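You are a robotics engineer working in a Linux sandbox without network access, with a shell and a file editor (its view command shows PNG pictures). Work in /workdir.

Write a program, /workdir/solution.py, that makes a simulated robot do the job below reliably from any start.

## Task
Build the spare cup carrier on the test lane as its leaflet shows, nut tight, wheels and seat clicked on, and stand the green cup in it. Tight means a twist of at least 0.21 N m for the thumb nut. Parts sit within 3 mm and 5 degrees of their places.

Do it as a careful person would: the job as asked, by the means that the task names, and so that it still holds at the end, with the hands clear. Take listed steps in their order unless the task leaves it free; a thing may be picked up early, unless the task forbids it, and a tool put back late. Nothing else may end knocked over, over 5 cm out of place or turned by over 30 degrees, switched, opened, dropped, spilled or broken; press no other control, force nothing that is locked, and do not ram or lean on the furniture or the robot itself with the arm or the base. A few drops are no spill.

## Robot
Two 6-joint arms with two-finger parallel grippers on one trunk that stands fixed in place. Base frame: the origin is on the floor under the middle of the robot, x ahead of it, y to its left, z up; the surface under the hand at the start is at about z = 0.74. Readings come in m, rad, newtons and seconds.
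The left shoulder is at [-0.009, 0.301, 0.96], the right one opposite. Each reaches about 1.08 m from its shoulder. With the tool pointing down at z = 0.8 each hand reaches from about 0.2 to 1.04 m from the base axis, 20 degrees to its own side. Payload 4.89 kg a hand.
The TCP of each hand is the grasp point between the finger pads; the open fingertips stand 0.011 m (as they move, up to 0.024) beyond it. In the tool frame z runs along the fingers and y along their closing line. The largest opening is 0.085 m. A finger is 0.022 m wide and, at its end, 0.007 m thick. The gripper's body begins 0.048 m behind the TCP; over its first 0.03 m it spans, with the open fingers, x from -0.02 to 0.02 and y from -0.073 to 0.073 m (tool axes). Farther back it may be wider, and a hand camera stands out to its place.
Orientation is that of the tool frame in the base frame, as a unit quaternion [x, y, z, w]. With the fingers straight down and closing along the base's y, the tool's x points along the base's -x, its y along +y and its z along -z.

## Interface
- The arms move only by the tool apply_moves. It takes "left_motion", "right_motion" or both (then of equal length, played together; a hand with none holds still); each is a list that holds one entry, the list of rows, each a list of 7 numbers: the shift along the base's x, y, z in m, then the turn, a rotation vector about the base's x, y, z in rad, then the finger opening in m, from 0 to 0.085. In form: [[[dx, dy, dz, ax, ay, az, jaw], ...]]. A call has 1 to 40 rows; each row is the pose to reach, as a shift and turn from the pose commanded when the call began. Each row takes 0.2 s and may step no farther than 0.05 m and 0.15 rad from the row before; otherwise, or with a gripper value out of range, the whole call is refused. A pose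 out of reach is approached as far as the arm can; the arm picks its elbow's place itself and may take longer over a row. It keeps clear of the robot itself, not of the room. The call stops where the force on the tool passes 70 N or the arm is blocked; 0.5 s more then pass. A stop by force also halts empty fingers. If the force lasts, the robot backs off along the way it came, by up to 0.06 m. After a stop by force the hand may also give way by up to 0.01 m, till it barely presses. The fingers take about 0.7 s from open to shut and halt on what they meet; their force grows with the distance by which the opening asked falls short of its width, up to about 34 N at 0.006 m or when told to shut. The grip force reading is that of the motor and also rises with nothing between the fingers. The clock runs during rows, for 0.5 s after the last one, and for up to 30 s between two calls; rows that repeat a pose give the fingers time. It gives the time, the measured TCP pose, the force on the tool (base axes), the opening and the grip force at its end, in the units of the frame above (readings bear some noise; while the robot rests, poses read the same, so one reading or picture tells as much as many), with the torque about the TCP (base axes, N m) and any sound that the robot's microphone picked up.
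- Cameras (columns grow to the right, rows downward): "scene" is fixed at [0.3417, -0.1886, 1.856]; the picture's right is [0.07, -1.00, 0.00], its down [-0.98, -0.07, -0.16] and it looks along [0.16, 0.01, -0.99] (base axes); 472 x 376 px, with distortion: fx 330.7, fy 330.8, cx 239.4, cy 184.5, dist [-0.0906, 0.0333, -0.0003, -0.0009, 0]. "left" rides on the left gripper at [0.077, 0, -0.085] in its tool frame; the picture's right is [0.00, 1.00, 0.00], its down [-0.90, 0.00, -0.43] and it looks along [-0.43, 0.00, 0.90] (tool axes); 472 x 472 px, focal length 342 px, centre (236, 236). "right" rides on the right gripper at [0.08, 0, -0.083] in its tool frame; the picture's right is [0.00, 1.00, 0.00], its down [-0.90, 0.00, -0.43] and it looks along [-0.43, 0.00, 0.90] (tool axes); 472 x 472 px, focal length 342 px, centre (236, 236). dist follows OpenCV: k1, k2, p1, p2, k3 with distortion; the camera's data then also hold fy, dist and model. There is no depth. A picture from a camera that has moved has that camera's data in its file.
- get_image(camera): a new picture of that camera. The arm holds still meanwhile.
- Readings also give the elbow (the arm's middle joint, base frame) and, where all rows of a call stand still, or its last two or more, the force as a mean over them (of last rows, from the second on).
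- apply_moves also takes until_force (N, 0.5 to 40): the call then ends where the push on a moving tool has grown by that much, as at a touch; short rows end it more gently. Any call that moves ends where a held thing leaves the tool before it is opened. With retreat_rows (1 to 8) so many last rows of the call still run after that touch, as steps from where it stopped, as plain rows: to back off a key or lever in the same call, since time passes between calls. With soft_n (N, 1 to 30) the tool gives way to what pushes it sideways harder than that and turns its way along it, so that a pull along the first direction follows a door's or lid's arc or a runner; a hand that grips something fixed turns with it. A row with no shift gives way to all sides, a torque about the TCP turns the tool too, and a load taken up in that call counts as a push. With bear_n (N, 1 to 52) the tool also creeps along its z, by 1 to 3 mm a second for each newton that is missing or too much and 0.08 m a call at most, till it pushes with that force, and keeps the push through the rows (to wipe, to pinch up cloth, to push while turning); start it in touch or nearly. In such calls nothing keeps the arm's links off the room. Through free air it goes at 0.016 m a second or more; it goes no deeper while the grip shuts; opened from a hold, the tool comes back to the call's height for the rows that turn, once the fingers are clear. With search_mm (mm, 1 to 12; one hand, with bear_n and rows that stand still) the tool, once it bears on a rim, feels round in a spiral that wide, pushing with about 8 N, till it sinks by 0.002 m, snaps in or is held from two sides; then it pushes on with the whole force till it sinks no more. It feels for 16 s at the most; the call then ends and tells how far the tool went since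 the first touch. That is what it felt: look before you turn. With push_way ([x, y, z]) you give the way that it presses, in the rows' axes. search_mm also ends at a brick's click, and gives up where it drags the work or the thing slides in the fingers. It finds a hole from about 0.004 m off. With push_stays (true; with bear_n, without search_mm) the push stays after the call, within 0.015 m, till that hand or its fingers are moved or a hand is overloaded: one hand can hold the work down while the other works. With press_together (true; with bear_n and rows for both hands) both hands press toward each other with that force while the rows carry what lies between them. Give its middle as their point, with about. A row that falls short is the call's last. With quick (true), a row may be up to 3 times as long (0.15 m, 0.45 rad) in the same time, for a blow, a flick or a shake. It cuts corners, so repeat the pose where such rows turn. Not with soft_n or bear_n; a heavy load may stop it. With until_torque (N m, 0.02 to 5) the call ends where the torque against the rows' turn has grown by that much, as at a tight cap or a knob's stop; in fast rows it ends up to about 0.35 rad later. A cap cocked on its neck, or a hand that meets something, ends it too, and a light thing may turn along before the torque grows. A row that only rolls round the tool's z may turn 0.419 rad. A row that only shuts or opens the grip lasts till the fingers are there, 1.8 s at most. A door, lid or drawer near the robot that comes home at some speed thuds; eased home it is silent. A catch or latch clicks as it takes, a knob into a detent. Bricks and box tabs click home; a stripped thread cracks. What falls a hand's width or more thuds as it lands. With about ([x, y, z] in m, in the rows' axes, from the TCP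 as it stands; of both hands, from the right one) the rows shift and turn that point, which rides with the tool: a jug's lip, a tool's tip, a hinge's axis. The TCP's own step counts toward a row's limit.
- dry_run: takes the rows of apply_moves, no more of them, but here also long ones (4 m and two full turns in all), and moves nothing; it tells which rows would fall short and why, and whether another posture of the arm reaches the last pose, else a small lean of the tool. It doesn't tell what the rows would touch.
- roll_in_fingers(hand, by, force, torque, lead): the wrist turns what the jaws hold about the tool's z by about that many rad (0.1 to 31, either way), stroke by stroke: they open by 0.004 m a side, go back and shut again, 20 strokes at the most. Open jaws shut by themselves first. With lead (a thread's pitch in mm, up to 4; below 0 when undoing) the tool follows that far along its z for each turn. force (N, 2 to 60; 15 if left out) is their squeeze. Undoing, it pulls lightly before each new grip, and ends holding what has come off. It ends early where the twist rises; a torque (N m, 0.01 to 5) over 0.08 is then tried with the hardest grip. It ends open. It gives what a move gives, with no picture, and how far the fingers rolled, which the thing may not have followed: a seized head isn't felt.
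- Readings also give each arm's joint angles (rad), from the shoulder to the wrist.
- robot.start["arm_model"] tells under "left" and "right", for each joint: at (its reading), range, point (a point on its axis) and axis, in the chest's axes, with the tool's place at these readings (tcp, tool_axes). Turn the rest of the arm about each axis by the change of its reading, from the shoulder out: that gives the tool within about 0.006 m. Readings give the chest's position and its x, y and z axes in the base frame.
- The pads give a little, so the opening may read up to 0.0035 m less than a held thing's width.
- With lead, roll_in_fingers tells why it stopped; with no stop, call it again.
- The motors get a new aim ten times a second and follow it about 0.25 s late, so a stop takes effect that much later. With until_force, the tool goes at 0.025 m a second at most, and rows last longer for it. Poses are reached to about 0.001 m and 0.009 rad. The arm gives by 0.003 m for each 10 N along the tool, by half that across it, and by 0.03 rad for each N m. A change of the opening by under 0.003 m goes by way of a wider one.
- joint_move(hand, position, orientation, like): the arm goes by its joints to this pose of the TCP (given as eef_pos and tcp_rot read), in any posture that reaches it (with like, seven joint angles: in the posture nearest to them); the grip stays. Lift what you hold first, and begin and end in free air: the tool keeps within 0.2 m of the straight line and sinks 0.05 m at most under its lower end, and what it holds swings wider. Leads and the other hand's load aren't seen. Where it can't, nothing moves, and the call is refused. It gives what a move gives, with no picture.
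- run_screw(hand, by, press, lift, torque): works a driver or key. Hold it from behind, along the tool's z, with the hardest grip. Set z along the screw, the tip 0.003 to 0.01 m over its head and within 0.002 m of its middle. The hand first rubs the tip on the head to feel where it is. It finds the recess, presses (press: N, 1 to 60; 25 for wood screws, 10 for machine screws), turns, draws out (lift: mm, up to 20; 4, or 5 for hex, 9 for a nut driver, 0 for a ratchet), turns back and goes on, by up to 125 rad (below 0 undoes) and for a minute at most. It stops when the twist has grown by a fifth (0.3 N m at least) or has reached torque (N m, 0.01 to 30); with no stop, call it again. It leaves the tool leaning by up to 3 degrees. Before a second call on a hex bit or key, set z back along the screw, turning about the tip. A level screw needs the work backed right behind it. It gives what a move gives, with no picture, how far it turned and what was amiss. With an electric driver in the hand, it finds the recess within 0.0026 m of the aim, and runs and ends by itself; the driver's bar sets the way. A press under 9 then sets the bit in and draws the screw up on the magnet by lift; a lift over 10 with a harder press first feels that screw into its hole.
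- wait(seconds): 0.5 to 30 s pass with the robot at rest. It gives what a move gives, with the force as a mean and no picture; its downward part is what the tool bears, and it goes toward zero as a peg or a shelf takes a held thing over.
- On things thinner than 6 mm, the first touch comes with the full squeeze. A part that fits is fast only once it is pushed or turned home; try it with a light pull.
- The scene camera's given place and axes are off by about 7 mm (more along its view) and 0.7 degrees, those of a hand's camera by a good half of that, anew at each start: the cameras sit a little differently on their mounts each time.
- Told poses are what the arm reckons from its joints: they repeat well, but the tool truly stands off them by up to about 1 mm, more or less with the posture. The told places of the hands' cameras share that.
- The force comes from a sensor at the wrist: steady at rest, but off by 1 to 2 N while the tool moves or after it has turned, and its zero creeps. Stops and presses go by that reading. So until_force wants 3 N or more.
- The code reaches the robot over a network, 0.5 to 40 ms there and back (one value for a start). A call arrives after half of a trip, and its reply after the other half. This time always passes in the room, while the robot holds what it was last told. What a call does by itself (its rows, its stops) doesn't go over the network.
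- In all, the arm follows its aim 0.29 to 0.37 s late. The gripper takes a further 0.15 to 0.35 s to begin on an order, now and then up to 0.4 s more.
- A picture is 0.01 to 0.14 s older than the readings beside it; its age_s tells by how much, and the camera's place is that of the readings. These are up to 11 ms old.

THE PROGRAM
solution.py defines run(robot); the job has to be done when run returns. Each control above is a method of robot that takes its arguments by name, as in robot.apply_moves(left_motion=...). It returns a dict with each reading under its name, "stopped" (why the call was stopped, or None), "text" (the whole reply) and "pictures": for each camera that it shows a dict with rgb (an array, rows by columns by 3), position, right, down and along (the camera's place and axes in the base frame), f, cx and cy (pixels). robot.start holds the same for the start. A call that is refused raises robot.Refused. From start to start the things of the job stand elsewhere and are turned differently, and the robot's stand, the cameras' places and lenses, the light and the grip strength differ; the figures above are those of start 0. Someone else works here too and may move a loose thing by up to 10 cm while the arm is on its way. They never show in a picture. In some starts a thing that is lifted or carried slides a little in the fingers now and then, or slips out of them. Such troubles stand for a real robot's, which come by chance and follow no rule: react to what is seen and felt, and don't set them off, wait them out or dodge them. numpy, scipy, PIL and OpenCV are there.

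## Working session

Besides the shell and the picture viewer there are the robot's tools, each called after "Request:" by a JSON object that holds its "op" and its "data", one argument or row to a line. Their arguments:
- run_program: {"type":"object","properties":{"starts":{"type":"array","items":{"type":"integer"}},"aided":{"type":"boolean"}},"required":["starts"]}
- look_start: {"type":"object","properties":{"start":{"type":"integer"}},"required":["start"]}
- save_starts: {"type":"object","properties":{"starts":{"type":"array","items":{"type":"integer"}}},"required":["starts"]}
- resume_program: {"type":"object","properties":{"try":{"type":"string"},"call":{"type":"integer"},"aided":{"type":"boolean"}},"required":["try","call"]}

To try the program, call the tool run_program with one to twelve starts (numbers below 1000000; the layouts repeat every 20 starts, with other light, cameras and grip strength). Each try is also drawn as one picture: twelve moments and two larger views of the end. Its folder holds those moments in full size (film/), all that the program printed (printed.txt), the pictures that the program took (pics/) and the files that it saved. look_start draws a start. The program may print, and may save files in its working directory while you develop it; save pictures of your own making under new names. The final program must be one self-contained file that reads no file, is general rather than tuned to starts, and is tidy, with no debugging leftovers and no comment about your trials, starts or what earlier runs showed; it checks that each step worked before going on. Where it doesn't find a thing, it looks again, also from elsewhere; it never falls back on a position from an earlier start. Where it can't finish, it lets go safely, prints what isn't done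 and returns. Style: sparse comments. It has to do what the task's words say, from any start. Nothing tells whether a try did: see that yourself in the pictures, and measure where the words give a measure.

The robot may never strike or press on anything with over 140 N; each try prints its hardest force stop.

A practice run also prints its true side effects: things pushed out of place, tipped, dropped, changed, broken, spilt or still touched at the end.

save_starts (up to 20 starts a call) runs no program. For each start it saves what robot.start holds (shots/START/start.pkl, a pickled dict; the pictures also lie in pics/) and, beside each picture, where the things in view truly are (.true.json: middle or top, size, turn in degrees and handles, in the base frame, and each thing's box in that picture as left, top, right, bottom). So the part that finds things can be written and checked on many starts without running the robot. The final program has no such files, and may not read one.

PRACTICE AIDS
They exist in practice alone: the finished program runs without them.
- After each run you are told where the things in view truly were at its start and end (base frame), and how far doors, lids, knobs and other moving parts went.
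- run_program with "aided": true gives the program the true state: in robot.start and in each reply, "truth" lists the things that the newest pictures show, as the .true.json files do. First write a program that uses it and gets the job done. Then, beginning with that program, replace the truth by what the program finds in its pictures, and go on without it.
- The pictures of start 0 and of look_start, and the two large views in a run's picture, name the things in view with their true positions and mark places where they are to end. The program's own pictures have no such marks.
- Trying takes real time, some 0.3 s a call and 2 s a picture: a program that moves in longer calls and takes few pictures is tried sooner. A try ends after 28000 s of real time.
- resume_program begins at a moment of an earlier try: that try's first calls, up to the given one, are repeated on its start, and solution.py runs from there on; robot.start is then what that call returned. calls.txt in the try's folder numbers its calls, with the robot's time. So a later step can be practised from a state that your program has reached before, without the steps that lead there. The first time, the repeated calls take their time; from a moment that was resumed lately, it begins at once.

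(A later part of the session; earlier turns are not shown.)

```bash
cd /workdir; cat src/f_bench.py src/g_scout.py
```

```text
LANE = SHAPES['lane']
ATTITUDES = [attitude(*np.radians(angles)) for angles in
             itertools.product(np.arange(0, 360, 20), (-20, -2, 18, 38), (-22, 0, 22))]


def angle_between(A, B):
    return np.arccos(np.clip((np.sum(A * B) - 1) / 2, -1, 1))


def match_lane(view, pose):
    """Where one picture puts the lane, starting from a place up to 0.03 m off, and how sure that is."""
    for reach, step in ((30 * MM, 1.5 * MM), (6 * MM, 1 * MM)):
        grid = np.arange(-reach, reach + 1e-6, step)
        shifts = np.array(list(itertools.product(grid, grid[np.abs(grid) < 0.02], (-6 * MM, 0, 6 * MM)))) @ pose.R.T
        pose = pose.moved(shifts[support(LANE, pose, [view], shifts=shifts).argmax()])
        pose, H = fit(LANE, pose, [view], [.01, .01, .01, .02, .02, .05], spans=(4, 3, 2, 2))
        along = np.outer(np.arange(-0.03, 0.03, 0.5 * MM), pose.R[:, 0])
        pose = pose.moved(along[support(LANE, pose, [view], shifts=along).argmax()])
        pose, H = fit(LANE, pose, [view], [.01, .01, .01, .02, .02, .05], spans=(2.5, 2, 1.5, 1.5))
        if support(LANE, pose, [view])[0] > 0.5:
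            break
    return pose, H, support(LANE, pose, [view])[0]


class Bench:
    """Knows where things stand and takes the hands about among them."""

    def __init__(self, robot):
        self.robot = robot
        self.left, self.right = self.arms = Arm(robot, 'left'), Arm(robot, 'right')
        self.views = [View(robot.start['pictures'][arm.side], arm) for arm in self.arms]
        self.things, self.walls = [], []
        for arm, other in (self.arms, self.arms[::-1]):
            hand = other.home([(0, 0, -0.06), (0, 0, -0.12), other.mount.p])
            arm.keep_off = np.vstack([TRUNK, other.joints(other.home)[0], hand])
        self.lane = self.leaflet = self.field = None
        self.active = self.right
        self.headroom = SHAPES['cup'].high
        self.reliefs = {}

    @property
    def standing(self):
        return [thing for thing in self.things if all(arm.load is not thing for arm in self.arms)]

    @property
    def relief(self):
        return self.relief_of(self.standing)

    def relief_of(self, things):
        state = self.headroom, *(thing.pose for thing in things)
        relief = self.reliefs.pop(state, None) or Relief(things, self.walls, self.leaflet, self.headroom)
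        self.reliefs = dict([*self.reliefs.items(), (state, relief)][-3:])
        return relief

    def route(self, arm, goal, start=None, hand=None):
        relief, hand = self.relief, arm.outline if hand is None else hand
        escape = [] if start else relief.way_out(arm, arm.aim, hand)
        start = escape[-1] if escape else start or arm.aim
        poses = relief.way(arm, start, goal, hand)
        for yaw in (0, -1.5, 1.5):
            if poses is None:
                stop = Pose(arm.base + [0.42, 0.24 * arm.inward, 0.02], attitude(yaw))
                second = relief.way(arm, stop, goal, hand)
                first = second and relief.way(arm, start, stop, hand)
                poses = first + second if first else None
        return poses and escape + poses

    def park(self, arm):
        poses = self.route(arm, arm.home)
        if poses is None:
            raise Trouble(f'the {arm.side} arm finds no way back')
        arm.move(poses)
        self.active = None

    def engage(self, arm):
        if self.active not in (None, arm):
            self.park(self.active)
        self.active = arm

    def travel(self, arm, goal):
        self.engage(arm)
        poses = arm.load and self.relief.low_way(arm, arm.aim, goal) or self.route(arm, goal)
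        if poses is None:
            raise Trouble(f'the {arm.side} arm finds no free way')
        arm.move(poses)

    def look_at(self, arm, target, distance, like=None, steer=0.25, unlike=(), slant=0.0):
        """Takes a picture of a point from about this far, with the tool turned about as asked."""
        self.engage(arm)
        like = arm.aim.R if like is None else like
        camera = arm.mount * arm.mount_error
        options = []
        for R, extra in itertools.product(ATTITUDES, (0, 0.04, 0.09)):
            ray = R @ camera.R @ [0, -0.12, 0.993]
            pose = Pose(target - (distance + extra) * ray - R @ camera.p, R)
            cost = 2.5 * (np.arccos(min(-ray[2], 1)) - slant) ** 2 + steer * angle_between(R, like) + 8 * extra
            cost += sum(2 * max(1.3 - angle_between(R, view.tool.R), 0) for view in unlike)
            options.append((cost, pose))
        relief, tries = self.relief, 0
        for _, pose in sorted(options, key=lambda option: option[0]):
            if relief.admits(arm, pose, OPEN) is None or not relief.lets_pass(arm, [pose], hand_outline(OPEN)):
                continue
            arm.jaw = OPEN
            poses, tries = self.route(arm, pose), tries + 1
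            if poses:
                arm.move(poses)
                return arm.look()
            if tries > 8:
                break
        raise Trouble(f'the {arm.side} hand finds no place to look from')

    def find_lane(self):
        for shift in [None, (0, -0.1, 0.02), (0.1, 0, 0.02), (-0.15, 0.15, 0)]:
            if shift:
                self.left.move(straight(self.left.aim, self.left.aim.moved(shift)))
                self.views.append(self.left.look())
            view = self.views[-1 if shift else 0]
            plan = Plan([view], view.pose.p[:2] - [0.2, 0.45], view.pose.p[:2] + [0.55, 0.45], 3 * MM)
            places = plan.search(LANE.tops, TABLE, np.radians(np.arange(2, 180, 4)), 2, 0.05)
            pose, _, score = max((match_lane(view, pose) for _, pose in places), key=lambda m: m[2], default=(0, 0, 0))
            if score > 0.42:
                yaw = np.pi / 2 + wrap(pose.yaw - np.pi / 2, np.pi)
                self.lane = Thing('lane', Pose([*pose.p[:2], TABLE], spin(yaw)))
                self.lane.fixed = True
                self.things.append(self.lane)
                return
        raise Trouble('the test lane was not found')

    def find_lines(self, views, low, high, length, yaw):
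        plan = Plan(views, self.lane.pose.p[:2] + low, self.lane.pose.p[:2] + high, 2 * MM)
        return plan.search([segment((-length / 2, 0, 0), (length / 2, 0, 0))], TABLE,
                           yaw + np.radians([-1, 0, 1]), 12, 0.03)

    def find_walls(self, views):
        """Takes the table's right edge and the top of the leaflet as limits for the arms."""
        along, back = self.lane.pose.R[:, 0], -self.lane.pose.R[:, 1]
        lines = self.find_lines(views, (-0.4, -0.9), (0.4, -0.3), 0.24, self.lane.pose.yaw + np.pi / 2)
        edges = [pose.p for score, pose in lines if score > max(0.3, 0.75 * lines[0][0])]
        self.walls = [(max(edges, key=lambda p: p @ along), -along)] if edges else self.walls[:1]
        self.reliefs = {}
        if self.leaflet:
            self.walls.append((self.leaflet.pose([2 * self.leaflet.shape.solids[0].half[0], 0, 0]), back))

    def find_leaflet(self):
        lines = self.find_lines(self.views, (0.1, -0.4), (0.4, 0.4), 0.4, self.lane.pose.yaw)
        if lines and lines[0][0] > 0.22:
            shape, foot = SHAPES['leaflet'], lines[0][1]
            pose = Pose(foot.p, spin(foot.yaw - np.pi / 2) @ turn([0, -np.pi / 3, 0]))
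            shifts = np.outer(np.arange(-0.15, 0.15, MM), pose.R[:, 1])
            pose = pose.moved(shifts[support(shape, pose, self.views, shifts=shifts).argmax()])
            self.leaflet = Thing('leaflet', fit(shape, pose, self.views, [.005, .005, .0005, .001, .005, .02])[0])

    def calibrate(self, arm):
        """Finds how the camera really sits on the hand, from pictures of the lane from all sides."""
        middle = self.lane.pose.p + 0.02 * UP
        heading = np.arctan2(*(middle - arm.base)[1::-1])
        views = []
        for twist, lean in ((0, 0), (-1.4, 0.65), (-2.7, 0.3), (-1.4, 0), (0, 0.6), (1.4, 0), (2.7, 0.3), (1.4, 0.6)):
            views.append(self.look_at(arm, middle, 0.23, attitude(heading + twist, lean), steer=6, unlike=views[-1:]))
        self.views += views
        self.adjust(arm, views)

    def adjust(self, arm, views):
        matches = [(view, *match_lane(view, self.lane.pose)) for view in views]
        matches = [match[:3] for match in matches if match[3] > 0.42]
        if len(matches) < 4:
            raise Trouble(f'the {arm.side} camera does not see the lane well')
        x, told = np.zeros(12), self.lane.pose

        def misfit(x):
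            error, lane = Pose(x[:3], turn(x[3:6])), told.moved(x[6:9], x[9:])
            terms = [x / [.006, .006, .006, .012, .012, .012, .02, .02, .0007, .002, .002, .05]]
            for (view, pose, _), weight in zip(matches, weights):
                expected = view.pose * (view.told * error).inv() * lane
                terms.append(weight @ np.r_[expected.p - pose.p, turn_of(expected.R @ pose.R.T)])
            return np.concatenate(terms)

        for span in (2.5, 2, 2, 1.5, 1.5, 1.5):
            slack = np.diag([0.15 * MM] * 3 + [1e-3] * 3) ** 2
            weights = [np.linalg.cholesky(np.linalg.inv(np.linalg.inv(H) + slack)).T for _, _, H in matches]
            x = least_squares(misfit, x, x_scale=1e-3, loss='soft_l1', f_scale=2.5).x
            arm.mount_error, lane = Pose(x[:3], turn(x[3:6])), told.moved(x[6:9], x[9:])
            matches = [(view, *fit(LANE, lane, [view], [1] * 6, spans=[span])) for view, _, _ in matches]
        # Both arms take the lane for their common reference.
        first = not any(other.calibrated for other in self.arms)
        self.lane.pose = Pose([*(lane if first else told).p[:2], TABLE], spin(lane.yaw))
        arm.rebase(self.lane.pose.p - lane.p)
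        arm.calibrated = True
        for view in self.views:
            view.free = view.beside_fingers()

    def survey(self):
        self.find_lane()
        self.find_walls(self.views[1:2])
        for arm, spots in ((self.left, [(0.14, 0.05), (0.16, 0.3), (-0.14, 0.28), (-0.17, 0.03)]),
                           (self.right, [(-0.17, -0.12), (0.16, -0.12), (0.2, -0.35), (0.02, -0.33), (-0.17, -0.35)])):
            self.calibrate(arm)
            for spot in spots:
                self.views.append(self.look_at(arm, self.lane.pose.p + [*spot, 0], 0.37, steer=0.1))
        self.find_leaflet()
        self.find_walls(self.views)


LARGE = {'cup': 1, 'drum': 1, 'sled': 1, 'seat': 1, 'seal': 1, 'clamp': 1}
SMALL = {'nut': 1, 'weight': 2, 'wheel': 4, 'slug': 2}
TINTS = {'nut': (0.6, 0, -0.6), 'wheel': (-1.2, 0, 1.2), 'slug': (0.8, -0.8, 0), 'cup': (-0.8, 1.2, -0.4)}
OBLONG = ('sled', 'clamp')
LYING_TILTS = {'nut': [90], 'weight': [90], 'wheel': [90], 'slug': [90], 'clamp': [90, 104], 'cup': [82]}
TILTS = {'clamp': [(0, 26, 13), (78, 117, 13)], 'sled': [(0, 24, 8)], 'seal': [(0, 70, 7)], 'drum': [(0, 49, 7)],
         'seat': [(0, 56, 7)], 'cup': [(0, 99, 8.2)]}  # degrees: from, to, step
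LAYER = 3 * MM
LEVEL = [3 * MM, 3 * MM, 0.7 * MM, 0.002, 0.002, 0.05]
ASKEW = [3 * MM, 3 * MM, 3 * MM, 0.08, 0.08, 0.08]
REST_HEIGHT = 9.7 * MM


def tint_fits(thing, views, others):
    """Whether a coloured part has its colour, judged against what lies around it."""
    if thing.kind not in TINTS or thing.kind == 'cup' and not thing.toppled:
        return True
    solid, contrasts = thing.shape.solids[-1], []
    skin = np.vstack([circle((0, 0), (solid.r + solid.bore) / 2, solid.z1)[0],
                      *[circle((0, 0), solid.foot + k * (solid.r - solid.foot), k * solid.z1)[0] for k in (0.35, 0.7)]])
    ground = np.vstack([circle(thing.pose(solid.z1 / 2 * UP), solid.r + d, thing.points[:, 2].min())[0]
                        for d in (8 * MM, 13 * MM)])
    for view in views:
        samples = [P[view.sees(P, [thing.body, *others])] for P in (thing.pose(skin), ground)]
        if min(map(len, samples)) > 12:
            own, beside = (view.at(view.log, view.pixels(P)) @ TINTS[thing.kind] for P in samples)
            contrasts.append(np.percentile(own, 75) - np.median(beside))
    return bool(contrasts) and np.mean(contrasts) > 0.2


def outermost(cells, order):
    """The index of the first point, in this order, in each column of cells."""
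    order = np.argsort(order)
    return order[np.unique(cells[order, 0] * 1000 + cells[order, 1], return_index=True)[1]]


class Stance:
    """A part turned one way, as cells about its middle: the edges that show from above, and its underside."""

    def __init__(self, shape, R, cell):
        self.R, self.slack, eye = R, 2 * MM + 0.08 * shape.size, shape.middle + 10 * R[2]
        P, along = shape.edges(eye)
        shown = ~shape.hides(P, eye) & (np.abs(along @ R[2]) < 0.8)
        P, along = (P[shown] - shape.middle) @ R.T, along[shown] @ R.T
        cells = np.rint(P / cell * [1, 1, 0.5]).astype(int)
        tops = outermost(cells, -P[:, 2])
        tops = np.random.default_rng(0).permutation(tops)[:150]
        self.cells, self.doubled = cells[tops], np.complex64(-np.exp(2j * np.arctan2(along[tops, 1], along[tops, 0])))
        skin = (shape.skin[::1 + len(shape.skin) // 12000] - shape.middle) @ R.T
        cells = np.rint(skin[:, :2] / cell * (1 - MM / shape.size)).astype(int)
        lowest = outermost(cells, skin[:, 2])
        self.under, self.deepest = np.int8(cells[lowest]), -skin[:, 2].min()
        self.layers = np.int8((skin[lowest, 2] + self.deepest) // LAYER)

    def lower_onto(self, ground):
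        """How high its middle comes to rest over each cell, and whether it is then held up on all sides."""
        cells, reach = self.under.astype(int), int(np.abs(self.under).max())
        quarter = (np.arctan2(cells[:, 1], cells[:, 0]) // (np.pi / 2) % 4).astype(int)
        heights = np.zeros((4, *ground.shape), np.float32)
        for k, layer in set(zip(quarter.tolist(), self.layers.tolist())):
            patch = np.zeros((2 * reach + 1,) * 2, np.uint8)
            patch[tuple(cells[(quarter == k) & (self.layers == layer)].T + reach)] = 1
            np.maximum(heights[k], cv2.dilate(ground, patch) + np.float32(self.deepest - layer * LAYER), out=heights[k])
        halves = [cv2.dilate(np.maximum(heights[k], heights[k - 1]), np.ones((3, 3), np.uint8)) for k in range(4)]
        return heights.max(axis=0), np.min(halves, axis=0) > heights.max(axis=0) - self.slack


@functools.lru_cache(2)
def stances(kind, cell):
    """The ways in which a part that has fallen may be turned."""
    shape, turns = SHAPES[kind], []
    fine = min(2.6 * cell / shape.size, 0.26)
    for low, high, step in TILTS.get(kind, [(0, 90, 15)]):
        for tilt in np.radians(np.arange(low, high + 1, step)):
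            lying = np.sin(tilt) > 0.9
            count = int(1 + 2 * np.pi * np.sin(tilt) / (fine if lying else np.radians(step)))
            twists = (-0.25, 0, 0.25) if lying else np.arange(0, np.pi, fine)
            turns += [spin(2 * np.pi * k / count) @ turn([tilt, 0, 0]) @ spin(twist)
                      for k in range(count) for twist in (twists if kind in OBLONG else [0])]
    return [Stance(shape, R, cell) for R in turns]


def fallen_places(kind, plan, relief):
    """Poses in which a part would rest on what is known and fit the edges, with their scores."""
    shape, rise = SHAPES[kind], 2 * plan.cell
    places = plan.low + plan.cell * np.stack(np.indices(plan.size), axis=-1)
    ground, rim = relief.bare[relief.indices(places)], int(1.5 * shape.size / plan.cell) + 1
    ground[ground > WALL / 2] = TABLE
    top = min(ground.max(), TABLE + 0.1) + 2.2 * shape.size
    volume = np.pad([plan.level(z) for z in np.arange(TABLE, top, rise)], ((0, 0), (rim, rim), (rim, rim), (0, 0)))
    strides = np.array([volume.shape[2], 1, volume.shape[1] * volume.shape[2]])
    lines, weights = (volume[..., 0] + 1j * volume[..., 1]).ravel(), volume[..., 2].ravel()
    for stance in stances(kind, plan.cell):
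        height, held = stance.lower_onto(ground)
        held &= height < top - shape.size
        cells = np.c_[np.argwhere(held), np.rint((height[held] - TABLE) / rise).astype(int)]
        for count, keep in ((25, 1500), (150, 4)):
            spots = ((cells + [rim, rim, 0]) @ strides)[:, None] + stance.cells[:count] @ strides
            seen = np.maximum(weights.take(spots, mode='clip').sum(axis=1), 0.6 * spots.shape[1])
            scores = (lines.take(spots, mode='clip') @ stance.doubled[:count].conj()).real / seen
            best = np.argsort(-scores)[:keep]
            cells, scores = cells[best], scores[best]
        for (row, col, _), score in zip(cells, scores):
            yield score, Pose([*places[row, col], height[row, col]], stance.R) * Pose(-shape.middle)


class Scout(Bench):
    """Finds the parts."""

    def around(self, thing):
        return [other.body for other in self.standing if other is not thing and other.kind != 'rest'
                and norm(other.pose.p - thing.pose.p) < other.shape.reach + thing.shape.reach + 0.08]

    def in_bounds(self, thing):
        if self.leaflet:
            behind, aside, _ = (thing.middle - self.leaflet.pose.p) @ spin(self.leaflet.pose.yaw)
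            if behind > 0 and abs(aside) < self.leaflet.shape.solids[0].half[1] + 0.15 * behind:
                return False
        return all((thing.middle - point) @ outward < 0.01 for point, outward in self.walls)

    def has_room(self, thing):
        """Whether a part could be where it seems to be: clear of other things or, after a fall, resting on them."""
        others = [other for other in self.things if other.kind != 'rest']
        if not thing.has_fallen:
            return self.in_bounds(thing) and not any(map(thing.overlaps, others))
        inside = [(gaps < -2.5 * MM).mean() for other in others for gaps in (thing.gaps(other), other.gaps(thing))]
        twin = any(other.kind in SMALL and norm(other.middle - thing.middle) < 0.012 for other in others)
        touch = min(gaps.min() for other in self.things for gaps in (thing.gaps(other), other.gaps(thing)))
        return self.in_bounds(thing) and max(inside) < 0.04 and not twin and (touch < 4 * MM or not thing.askew)

    def standing_guesses(self, kind, plan, base):
        shape = SHAPES[kind]
        rims = [rim for rim in shape.tops if kind in OBLONG or norm(rim[0][:, :2].mean(axis=0)) < MM]
        yaws = np.arange(0, np.pi, 1.6 * plan.cell / shape.reach) if kind in OBLONG else [0]
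        guesses = (Thing(kind, pose) for score, pose in plan.search(rims, base, yaws, 60, 0.015) if score > 0.18)
        return filter(self.has_room, guesses)

    def fallen_guesses(self, kind, plan):
        taken = []
        for score, pose in sorted(fallen_places(kind, plan, self.relief), key=lambda place: -place[0]):
            thing = Thing(kind, pose, askew=True, has_fallen=True)
            close = [other for other in taken if norm(other.middle - thing.middle) < 0.012]
            if len(close) < 2 and all(abs(other.pose.R[:, 2] @ pose.R[:, 2]) < 0.95 for other in close):
                taken.append(thing)
                if score > 0.12 and self.in_bounds(thing):
                    yield copy.copy(thing)

    def best_views(self, thing, views):
        points, others = thing.points[::5], self.around(thing)
        views = [view for view in views if view.sees(points).mean() > 0.3]
        return sorted(views, key=lambda v: -v.sees(points, others).mean() / (0.3 + norm(v.pose.p - thing.pose.p)))[:6]

    def find_rest(self, seal, views):
        """Finds how the rest lies under the seal, so that the fingers can keep off its bars."""
        shape, views = SHAPES['rest'], self.best_views(seal, views)[:3]
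        shifts = np.array(list(itertools.product(*[np.arange(-12, 13, 1.5)] * 2, [0]))) * MM
        poses = [Pose([*seal.pose.p[:2], TABLE], spin(yaw)) for yaw in np.radians(np.arange(0, 180, 3))]
        scores = np.array([support(shape, pose, views, [seal.body], shifts) for pose in poses])
        which, shift = np.unravel_index(scores.argmax(), scores.shape)
        self.things = [thing for thing in self.things if thing.kind != 'rest']
        self.things.append(Thing('rest', poses[which].moved(shifts[shift])))

    def confirm(self, thing, views):
        """Fits a guessed part to the pictures and tells how well they show it."""
        shape, pose, others, views = thing.shape, thing.pose, self.around(thing), self.best_views(thing, views)
        if thing.kind == 'drum':
            pose = max((pose.spun(yaw) for yaw in np.radians(np.arange(0, 180, 3))),
                       key=lambda turned: support(shape, turned, views[:3])[0])
        spans = (6, 5, 4, 4, 3, 2, 2, 1.5) if thing.askew else (4, 3, 2, 2, 1.5)
        thing.pose = fit(shape, pose, views, ASKEW if thing.askew else LEVEL, others, spans)[0]
        score = support(shape, thing.pose, views, others)[0] * tint_fits(thing, views, others)
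        if not thing.askew:
            thing.pose = thing.pose.at_height(pose.p[2])
        return score

    def settled(self, thing):
        """The same part flat on the table, where it seems to be nearly so."""
        for tilt in np.radians([0, *LYING_TILTS.get(thing.kind, [])]):
            axis = thing.pose.R[:, 2]
            yaw = np.arctan2(axis[0], -axis[1]) if tilt else thing.pose.yaw
            pose = Pose([*thing.middle[:2], TABLE], spin(yaw)) * thing.shape.resting(tilt)
            flat = Thing(thing.kind, pose, has_fallen=True)
            if abs(thing.pose.tilt - tilt) < 4 * MM / thing.shape.size and norm(flat.middle - thing.middle) < 6 * MM:
                yield flat

    def rate(self, thing, views):
        """A guess and, if it is askew, its flat likes, each fitted to the pictures and scored."""
        rated = [(self.confirm(thing, views) - 0.04 * thing.askew, thing)]
        return rated + [(self.confirm(flat, views), flat) for flat in self.settled(thing) if thing.askew]

    def missing(self):
        return {kind: lack for kind, count in {**LARGE, **SMALL}.items()
                if (lack := count - sum(thing.kind == kind for thing in self.things))}

    def candidates(self, kinds, views, middle, half, stray, leads=()):
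        """Guesses at missing parts in an area, the best first; stray ones may lie anyhow, on anything."""
        lacking, found = {kind: lack for kind, lack in self.missing().items() if kind in kinds}, []
        plan = lacking and Plan(views, middle[:2] - half, middle[:2] + half, (1.25 if kinds is SMALL else 2.2) * MM)
        for kind, lack in lacking.items():
            guesses = [lead for lead in leads if lead.kind == kind]
            for base in [TABLE] + [TABLE + REST_HEIGHT] * (kind == 'seal'):
                guesses += itertools.islice(self.standing_guesses(kind, plan, base), lack + 3)
            guesses += itertools.islice(self.fallen_guesses(kind, plan), 10) if stray else ()
            found += [entry for thing in guesses for entry in self.rate(thing, views)]
        return sorted(found, key=lambda entry: -entry[0])

    def collect(self, views, middle, half, least, stray=False, leads=()):
        """Adds the missing parts that the pictures show in an area."""
        for kinds in (LARGE, SMALL):
            for score, thing in self.candidates(kinds, views, middle, half, stray, leads):
                if score > least and thing.kind in self.missing() and self.has_room(thing):
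                    self.things.append(thing)
                    if thing.kind == 'seal' and not thing.askew and thing.pose.p[2] > TABLE + REST_HEIGHT / 2:
                        self.find_rest(thing, views)

    def look_around(self, spot, distance, slants):
        """Pictures of a spot from several sides, in which the known things are dimmed."""
        arm, views = min(self.arms, key=lambda a: norm((spot - a.base)[:2]) + 0.1 * (a is not self.active)), []
        for slant in slants:
            with contextlib.suppress(Trouble):
                views.append(self.look_at(arm, spot, distance, unlike=views, slant=slant))
        backdrop = self.leaflet.points if self.leaflet else np.zeros((0, 3))
        for view in views:
            view.discount([thing.body for thing in self.standing], backdrop)
        return views

    def search_near(self, spot, distance, slants, lost, followed):
        """Looks for the missing parts round a spot, and follows up the best leads from close by."""
        views, stray = self.look_around(spot, distance, slants), lost is not None
        hints = [copy.copy(lost)] if stray and not followed and lost.points[:, 2].min() < TABLE + 3 * MM else []
        leads = [lead for kinds in (LARGE, SMALL) if views
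                 for lead in self.candidates(kinds, views, spot, 0.2, stray, hints)]
        fresh = ((score, lead) for score, lead in leads if score > 0.24 and lead.kind in self.missing()
                 and self.has_room(lead)
                 and all(norm(lead.middle - place) > 0.03 or score > old + 0.07 for old, place in followed))
        for score, lead in itertools.islice(fresh, 4):
            followed.append((score, lead.middle))
            size = lead.shape.size
            views = self.look_around(lead.middle, 0.16 + 1.5 * size, (0, 0.45, 0.45))
            if len(views) > 1:
                self.collect(views, lead.middle, size + 0.04, least=0.36, stray=stray, leads=[lead])

    def search_table(self, near, lost=None):
        """Looks over the table, closer each time, till all parts are known."""
        for distance, slants in ((0.28, (0, 0.3)), (0.23, (0.4, 0.3))):
            step, followed = 0.8 * distance, []
            grid = itertools.product(np.arange(-0.3, 0.35, step), np.arange(-0.42, 0.55, step), [0])
            for spot in [near, *sorted(self.lane.pose.p + list(grid), key=lambda spot: norm(spot - near))]:
                if self.missing():
                    self.search_near(spot, distance, slants, lost, followed)
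        if self.missing():
            raise Failure('not found: ' + ', '.join(self.missing()))

    def find_parts(self):
        self.collect(self.views, self.lane.pose.p - [0, 0.03, 0], np.array([0.38, 0.51]), least=0.27)
        self.search_table(self.lane.pose.p)
        self.views, self.headroom = [], 0
        self.field = cv2.convexHull(np.float32([thing.pose.p[:2] / MM for thing in self.things]))

    def find_again(self, thing):
        """Forgets where a part was and looks for it, first around that place."""
        self.things.remove(thing)
        self.headroom = thing.shape.high
        self.search_table(np.r_[thing.middle[:2], TABLE], thing)
        self.headroom = 0
        found = [other for other in self.things if other.kind == thing.kind][-1]
        found.has_fallen = thing.has_fallen or found.toppled
        # Small parts look alike from both ends; one that tips over points away from where it stood.
        pointing = thing.pose.R[:, 2] if thing.toppled else (found.middle - thing.middle) * found.toppled
        if found.kind in SMALL and pointing @ found.pose.R[:, 2] < -0.2 * norm(pointing):
            found.pose = found.pose * found.shape.end_for_end

    def check_places(self, views, but):
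        """Makes sure that the loose parts in these pictures have not been moved."""
        shifts = np.array(list(itertools.product(range(-3, 4), range(-3, 4), [0]))) * MM
        for thing in self.standing:
            if thing.kind in {**LARGE, **SMALL} and not thing.fixed and thing is not but:
                others = [other.body for other in self.standing if other is not thing]
                showing = [view for view in views if view.sees(thing.points[::3], others).mean() > 0.6]
                if showing and support(thing.shape, thing.pose, showing[-1:], others, shifts).max() < 0.18:
                    raise Misplaced(thing)
```

```bash
cd /workdir; cat src/h_grasps.py src/i_job.py
```

```text
class Grasp:
    """The tool's pose in the frame of the part that it holds; the fingers come and go wider by the two plays."""

    def __init__(self, width, pose, cost, plays=(11, 6), fall=1, axial=False):
        self.width, self.pose, self.cost, self.fall, self.axial = width * MM, pose, cost, fall * MM, axial
        self.wide, self.ajar = (min(self.width + play * MM, OPEN) for play in plays)
        self.frail = False

    def gentle(self):
        """The same grasp for a part that gives under the squeeze and widens above the fingers."""
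        grasp = copy.copy(self)
        grasp.frail, grasp.ajar, grasp.wide = True, OPEN, OPEN
        return grasp

    def moved(self, by):
        grasp = copy.copy(self)
        grasp.pose = by * self.pose
        return grasp

    def narrowed(self):
        grasp = copy.copy(self)
        grasp.wide, grasp.cost = self.ajar, self.cost + 1.2
        return grasp


def grasps(width, tip, yaws=(0,), leans=(0, 10, 20, 30, 40, 50, -10, -20, -30), out=0, aside=0, roll=0, cost=0):
    """Grasps from above with the fingertips at a height; out is along the closing line, aside across it (mm)."""
    found = []
    for yaw, lean, offset in itertools.product(np.radians(yaws), np.radians(leans), {out, -out}):
        R = attitude(yaw, lean, -np.sign(offset) * np.radians(roll))
        low_corner = -np.sign(lean) * R[:, 0]
        shift = min(11 * abs(np.sin(lean)), 8)
        touch = spin(yaw) @ [aside, offset, tip + (11 - shift) * abs(np.sin(lean))]
        pose = Pose((touch - shift * low_corner) * MM - fingertip(width * MM) * R[:, 2], R)
        found.append(Grasp(width, pose, cost + 1.6 * abs(lean) + 0.25 * (lean < 0), (11, 4 if out else 6),
                           fall=max(2.2 - tip, 1), axial=lean == out == aside == 0))
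    return found


def pinches(width, points, turns, cost):
    """Grasps for cramped places, with the middle or a corner of the fingertips just past a point of the part."""
    return [Grasp(width, Pose(np.multiply(point, MM) - R @ [aside * MM, 0, fingertip(width * MM) - 4 * MM], R),
                  cost + 0.1 * abs(aside) + 0.05 * norm(np.subtract(point, points[0])), (5, 5))
            for point in points for R in turns for aside in (0, -4, 4, -8, 8)]


def cylinder_grasps(width, deep, shallow):
    found = grasps(width, deep) + grasps(width, shallow, cost=0.25)
    for side in SIDES:
        found += grasps(width, shallow, leans=(0, 15, -15), aside=5 * side, cost=0.7)
    return found


def righting_grasps(width, tip, radius, yaws=(0,)):
    """Steep grasps, which suit a part both lying on its side and upright."""
    found = []
    for lean in (52, 60, 67, -28, -36):
        overhang = (11 + min(11 * abs(np.sin(np.radians(lean))), 8)) * np.cos(np.radians(lean)) - radius + 1.8
        found += grasps(width, tip, yaws, [lean], aside=np.sign(lean) * max(overhang, 0), cost=0.7 * (lean < 0))
    return found


GRASPS = {
    'clamp': grasps(26, 1.5, (0, 180)) + grasps(75.8, 18, (90, 270), cost=0.5),
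    'sled': grasps(16, 9, range(0, 360, 15)),
    'wheel': cylinder_grasps(21.5, 2.2, 4),
    'seal': grasps(13, -1, leans=(0, 5, 10, 20, 28, -5, -10, -20), out=50.3)
    + grasps(13, 0.4, leans=(0, 5, 10, 20, -5, -10), out=50.3, cost=1.2),
    'drum': grasps(25.4, 6.5, range(0, 360, 15), leans=(0, 10, 20, 30, -10, -20)),
    'nut': cylinder_grasps(27.6, 2.2, 3.5),
    'weight': cylinder_grasps(24.9, 3, 8),
    'slug': cylinder_grasps(14, 8, 12),
    'seat': grasps(15.4, 14, out=39.3),
    'cup': grasps(5, 86, out=39.6, roll=7),
}
RIGHTING_GRASPS = {
    'clamp': righting_grasps(75.8, 14, 7, (90, 270))
    + [grasp.moved(Pose([33 * MM * s, 0, 0])) for grasp in righting_grasps(10, 14, 7, (90, 270)) for s in SIDES],
    'wheel': righting_grasps(21.5, 1.5, 10.8),
    'nut': righting_grasps(27.6, 1.5, 13.5),
    'weight': righting_grasps(24.9, 3, 12.2),
    'slug': righting_grasps(14, 3, 6.9),
    'cup': [grasp.gentle() for grasp in grasps(70.5, 22, leans=(62, 67, 70))],
}
WALL_GRASPS = grasps(4, 24, range(0, 360, 15), leans=(0, 15, 30), out=58.8)


@functools.lru_cache(None)
def side_grasps(kind):
    """Grasps to lay a part on its side or to move it there."""
    shape, found = SHAPES[kind], list(RIGHTING_GRASPS[kind])
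    width, middle, length = found[0].width / MM, shape.middle[2] / MM, (shape.high - shape.low) / MM
    across = [attitude(0, lean) for lean in np.radians(np.arange(0, 360, 15))]
    endwise = [turn([0, np.pi / 2, 0]) @ attitude(yaw * np.pi / 2, lean)
               for yaw in SIDES for lean in np.radians(np.arange(-45, 46, 15))]
    if kind == 'clamp':
        return found + pinches(9.8, [(0, 0, 4.9)], [spin(np.pi / 2) @ R for R in endwise], 1)
    if kind == 'cup':
        return found + [grasp.gentle() for grasp in pinches(width, [(0, 0, 42)], across, 1)]
    rim = [(width / 2 - 4.5) * spin(angle)[0] + middle * UP for angle in np.radians([0, -50, 50, -90, 90])]
    return (found + [grasp.moved(shape.end_for_end) for grasp in found]
            + pinches(width, [(0, 0, middle + k * (length / 2 - 3.5)) for k in (0, -1, 1)], across, 2)
            + pinches(length, [(0, 0, middle), *rim], endwise, 2.3))


def same_poses(thing, pose):
    """The poses in which a part looks and serves just as in this one."""
    if thing.shape.round and min(pose.tilt, np.pi - pose.tilt) <= TOPPLED:
        return [pose.spun(yaw - pose.yaw) for yaw in np.radians(np.arange(0, 360, 2 if thing.kind == 'seal' else 7.5))]
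    if thing.shape.round:
        level = np.arctan2(pose.R[2, 1], pose.R[2, 0])
        return [pose.spun(level + yaw) for yaw in np.radians([0, 180, -18, 18, 162, 198])]
    return [pose, pose.spun(np.pi)]


class Transfer:
    """One way to bring a part from where it is to a goal."""

    def __init__(self, cost, arm, thing, grasp, start, goal):
        self.cost, self.arm, self.thing, self.grasp, self.start, self.goal = cost, arm, thing, grasp, start, goal


def footholds(relief, arm, thing, pose, grasp, jaw):
    """The like poses of a part at which the hand can come down into this grasp, with their cost and the wrist's angle."""
    for same in same_poses(thing, pose):
        tool = same * grasp.pose
        cost = relief.admits(arm, tool, jaw, thing.has_fallen and pose is thing.pose) if tool.tilt > 1.9 else None
        if cost is not None and relief.lets_pass(arm, [tool.moved(z * UP) for z in (0.04, 0.08)]):
            yield cost + 3 * abs(tool.R[2, 1]) * thing.toppled, arm.joints(tool)[1], same


class Planner(Scout):
    """Chooses how to grip the parts."""

    def hover(self, pose, jaws, load=None, least=20 * MM):
        """The pose raised till the fingers and a load are clear of what is under them."""
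        points = np.vstack([hand_points(round(jaw / MM))[0] for jaw in jaws] + ([] if load is None else [load]))
        return pose.moved(np.clip(CLEARANCE - self.relief.above(self.relief.wide, pose(points)), least, 0.15) * UP)

    def transfers(self, arm, thing, start, goal, grasp):
        """The ways to bring a part from start to goal with this grasp."""
        before, after = (self.relief if pose is thing.pose or norm(pose.p - thing.pose.p) > 0.12 else
                         self.relief_of([other for other in self.standing if other is not thing]) for pose in (start, goal))
        starts = list(footholds(before, arm, thing, start, grasp, grasp.wide))
        ends = starts and list(footholds(after, arm, thing, goal.moved(grasp.fall * UP), grasp, grasp.ajar))
        for cost, twist, same in starts if ends else ():
            extra, place = min(((other + 0.05 * abs(twist - turned) + 0.04 * abs(turned), place)
                                for other, turned, place in ends), key=lambda entry: entry[0])
            yield Transfer(grasp.cost + cost + extra, arm, thing, grasp, same, place.moved(-grasp.fall * UP))

    def ways(self, things, goal, choices, tried):
        """The ways to bring one of the things to the goal, the best first, unlike those tried before."""
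        queue, order = [], itertools.count()
        for grasp in sorted(choices, key=lambda grasp: grasp.cost):
            while queue and queue[0][0] <= grasp.cost:
                yield heapq.heappop(queue)[-1]
            for thing, arm in itertools.product(things, self.arms):
                for way in self.transfers(arm, thing, thing.pose, goal, grasp):
                    repeated = sum(max(1 - angle_between(way.start.R @ grasp.pose.R, R), 0) for R in tried)
                    heapq.heappush(queue, (way.cost + 0.15 * (arm is not self.active) + 0.7 * repeated, next(order), way))
        while queue:
            yield heapq.heappop(queue)[-1]

    def passable(self, way):
        arm, grasp = way.arm, way.grasp
        load = grasp.pose.inv()(way.thing.shape.points)
        fetch = self.hover(way.start * grasp.pose, [grasp.width])
        bring = self.hover(way.goal * grasp.pose, [grasp.width, OPEN], load)
        return (self.route(arm, bring, fetch, hand_outline(grasp.wide, load))
                and self.route(arm, bring, arm.home, hand_outline(OPEN))
                and self.route(arm, fetch, bring, hand_outline(grasp.wide)))

    def plan(self, things, goal, choices, tried=()):
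        return next(filter(self.passable, itertools.islice(self.ways(things, goal, choices, tried), 40)), None)

    def free_spots(self, thing):
        """Places on the table where a part can be set down and gripped anew, the best first."""
        reach, relief = thing.shape.reach, self.relief
        disc = np.vstack([circle((0, 0), r, 0)[0] for r in np.arange(4 * MM, reach + 0.032, 0.012)])
        spots = []
        for x, y in itertools.product(np.arange(-0.26, 0.2, 0.03), np.arange(-0.36, 0.36, 0.03)):
            spot = self.lane.pose.p + [x, y, 0]
            inside = cv2.pointPolygonTest(self.field, tuple(map(float, spot[:2] / MM)), True) * MM
            if inside > 0.5 * reach and relief.above(relief.wide, spot + disc) > -MM:
                spots.append(Pose(spot, spin(self.lane.pose.yaw)))
        return sorted(spots, key=lambda spot: norm(spot.p - thing.pose.p) + 0.8 * norm(spot.p - self.lane.pose.p))

    def links(self, thing, start, goal, choices):
        return any(any(self.transfers(arm, thing, start, goal, grasp)) for grasp in choices for arm in self.arms)

    def plan_onto(self, thing, places, choices, tried):
        choices = sorted(choices + [grasp.narrowed() for grasp in choices if grasp.wide > grasp.ajar],
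                         key=lambda grasp: grasp.cost)
        usable = (grasp for grasp in choices
                  if any(any(footholds(self.relief, arm, thing, thing.pose, grasp, grasp.wide)) for arm in self.arms))
        choices = list(itertools.islice(usable, 40))
        return next(filter(None, (self.plan([thing], place, choices, tried) for place in places if choices)), None)

    def plan_shift(self, thing, suits, tried):
        """A way to set a part down upright on a free spot that suits or, where that takes two goes, on its side."""
        spots, righting = self.free_spots(thing)[len(tried):], RIGHTING_GRASPS.get(thing.kind, [])
        choices = GRASPS[thing.kind] + WALL_GRASPS * (thing.kind == 'drum') + righting * (thing.pose.tilt > 0.1)
        if thing.toppled and righting:
            choices = righting + GRASPS[thing.kind] * (thing.pose.tilt < 1.2)
        suited = list(itertools.islice(filter(suits, spots[:80]), 25))
        way = self.plan_onto(thing, suited, choices, tried)
        if way is None and righting and (thing.toppled or thing.askew):
            lying = thing.shape.resting(np.radians(LYING_TILTS[thing.kind][-1]))
            places = (place for spot in spots[:36:3] for heading in np.radians(np.arange(0, 360, 45))
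                      if self.links(thing, place := spot.spun(heading) * lying, spot, righting))
            places = itertools.chain(suited[:3] * (not thing.toppled), places)
            way = self.plan_onto(thing, places, side_grasps(thing.kind), tried)
        return way

    def plan_detour(self, thing, goal, choices, tried):
        """For a part that cannot go straight to its goal: a way to regrip it, or to move a neighbour aside."""
        def serves(spot):
            return self.links(thing, spot, goal, choices)

        way = self.plan_shift(thing, serves, tried)
        neighbours = [other for other in self.things if other.kind in GRASPS and not other.fixed and other is not thing
                      and norm(other.pose.p - thing.pose.p) < 0.2]
        for other in sorted(neighbours, key=lambda other: other.gaps(thing).min()):
            if way is None:
                self.things.remove(other)
                in_the_way = self.plan_shift(thing, serves, tried)
                self.things.append(other)
                way = in_the_way and self.plan_shift(other, lambda spot: norm(spot.p - thing.pose.p) > 0.2, tried)
        return way


class Handler(Planner):
    """Picks parts up and sets them down."""

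    def look_from(self, arm, pose):
        self.travel(arm, pose)
        return arm.look()

    def look_down_on(self, arm, thing, hover):
        """A picture from straight above the thing, with the tool turned about as it is at the hover."""
        jaw, top = arm.jaw, np.r_[thing.middle[:2], thing.points[:, 2].max()]
        like = attitude(swing_and_yaw(hover.R)[1], lean=0.31)
        view = self.look_at(arm, top, 0.15 + 0.6 * min(thing.shape.reach, 0.09), like, steer=0.6)
        arm.jaw = jaw
        return view

    def measure(self, thing, views):
        """Corrects a thing's pose; tells how well each picture shows it and how much higher than taken it seems."""
        shape, pose, others = thing.shape, thing.pose, self.around(thing)
        grid = np.arange(-4, 4.1, 0.5) * MM if not thing.toppled else np.arange(-12, 12.1, 0.75) * MM  # it may roll
        shifts = np.array(list(itertools.product(grid, grid, [0])))
        start = pose.moved(shifts[support(shape, pose, views[:1], others, shifts).argmax()])
        seen = fit(shape, start, views, ASKEW if thing.askew else LEVEL, others, (5, 4, 3, 2, 2, 1.5), prior=pose)[0]
        thing.pose = seen if thing.askew else seen.at_height(pose.p[2])
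        return [support(shape, seen, [view], others)[0] for view in views], seen.p[2] - pose.p[2]

    def check_way(self, way):
        """Looks over the stretch along which the part is to be carried."""
        middle, length = (way.start.p + way.goal.p) / 2, norm(way.goal.p - way.start.p)
        views = []
        if length > 0.17:
            with contextlib.suppress(Trouble):
                views.append(self.look_at(way.arm, middle, 0.18 + 0.5 * length))
        self.check_places(views, way.thing)

    def take_hold(self, way):
        """Looks closely at the part and closes the fingers on it."""
        arm, thing, grasp = way.arm, way.thing, way.grasp
        self.check_way(way)
        thing.pose, arm.jaw = way.start, grasp.wide
        views = []
        for least in (0.27, 0.2):
            hover = self.hover(thing.pose * grasp.pose, [grasp.width])
            views.append(self.look_from(arm, hover) if views else self.look_down_on(arm, thing, hover))
            scores, rise = self.measure(thing, views)
            in_view = views[-1].sees(thing.points, self.around(thing)).mean() > 0.25
            if in_view and scores[-1] < least or abs(rise) > 7 * MM:
                raise Misplaced(thing)
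        self.check_places(views, thing)
        tool = thing.pose * grasp.pose
        arm.move(straight(arm.aim, tool.at_height(arm.aim.p[2])))
        if arm.feel(tool, 5, step=4 * MM) and arm.pose.p[2] > tool.p[2] + 2 * MM:
            raise Misplaced(thing, 'or something near it stopped the fingers')
        arm.grip(grasp.width - 4.5 * MM if grasp.frail else 0)
        if abs(arm.width - grasp.width) > 3.5 * MM:
            width = arm.width
            arm.grip(grasp.wide)
            raise Misplaced(thing, f'was missed; the fingers closed to {width / MM:.0f} mm')
        held = arm.pose.inv() * thing.pose
        arm.take(thing, held.moved([0, grasp.pose.inv().p[1] - held.p[1], 0]))

    def lift(self, arm):
        arm.withdraw(self.hover(arm.aim, [arm.width], arm.load_points, least=CLEARANCE))

    def check_hold(self, arm):
        """Looks how the part lies in the fingers; it may have slid down or turned between them."""
        view = arm.look()
        arm.check_grip()
        shape, held, axes = arm.load.shape, view.tool * arm.in_hand, spin(swing_and_yaw(view.tool.R)[1])
        grip, large = view.tool([0, 0, fingertip(arm.width) - 5 * MM]), arm.load.kind in LARGE

        def fitted(drops, turns):
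            asides = range(-8, 9) if large else [0]
            shifts = np.array(list(itertools.product(asides, np.arange(-2.4, 2.5, 0.8), drops))) * MM @ axes.T
            swung = [Pose(grip, turn(angle * axes[:, 1])) * held.moved(-grip) for angle in np.radians(turns)]
            scores = np.array([support(shape, pose, [view], shifts=shifts) for pose in swung])
            which, shift = np.unravel_index(scores.argmax(), scores.shape)
            loose = [MM if large else 0.15 * MM, 0.7 * MM, 1.5 * MM, 0.02, 0.03 if large else 0.005, 0.02]
            pose = fit(shape, swung[which].moved(shifts[shift]), [view], loose, spans=(4, 3, 2, 2, 1.5), axes=axes)[0]
            return support(shape, pose, [view])[0], pose

        score, pose = fitted(np.arange(-3.5, 1.1, 0.5), [0])
        other, slid = fitted(np.arange(-13, -3.9, 0.6), range(-12, 13, 4) if large else [0])
        has_slid = other > score + 0.12 and slid.p[2] < held.p[2] - 4 * MM
        arm.in_hand = view.tool.inv() * (slid if has_slid else pose.at_height(held.p[2]))
        return max(score, other)

    def lower(self, arm, goal):
        """Carries the part over the goal, lowers it and tells whether it touched."""
        self.travel(arm, self.hover(goal * arm.in_hand.inv(), [arm.width], arm.load_points))
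        self.check_hold(arm)
        tool = goal * arm.in_hand.inv()
        arm.move(straight(arm.aim, tool.at_height(arm.aim.p[2])))
        return arm.feel(tool.moved(-7 * MM * UP), 8)

    def let_go(self, arm, grasp):
        arm.unload()
        arm.grip(min(max(grasp.ajar, arm.width + 4 * MM), OPEN))
        if grasp.frail:
            arm.feel(arm.aim * Pose(-0.035 * UP), 6, step=4 * MM)
        self.clear(arm)

    def clear(self, arm):
        arm.withdraw(self.hover(arm.aim, [arm.width, OPEN], least=0))
        arm.jaw = OPEN

    def set_down(self, arm, grasp, goal):
        thing = arm.load
        if not self.lower(arm, goal):
            arm.feel(arm.aim.moved(-15 * MM * UP), 6)
        arm.check_grip()
        if arm.load_above(goal) > 12 * MM:
            raise Trouble(f'the {thing.kind} did not come down on the table')
        self.let_go(arm, grasp)
        thing.pose, thing.askew = goal, False

    def shift(self, way):
        self.take_hold(way)
        self.lift(way.arm)
        self.set_down(way.arm, way.grasp, way.goal)

    def put_back(self, way):
        """Frees the hand of a part that it still holds, at the spot that the part came from or at another."""
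        arm, thing = way.arm, way.thing
        for spot in [way.start][thing.askew:] + self.free_spots(thing)[:16:4]:
            places = [same for same in same_poses(thing, spot)
                      if self.relief.admits(arm, same * arm.in_hand.inv(), way.grasp.ajar) is not None]
            if places and arm.holds:
                try:
                    self.lift(arm)
                    return self.set_down(arm, way.grasp, min(places, key=lambda p: angle_between(p.R, way.start.R)))
                except Trouble as trouble:
                    print(trouble)
```

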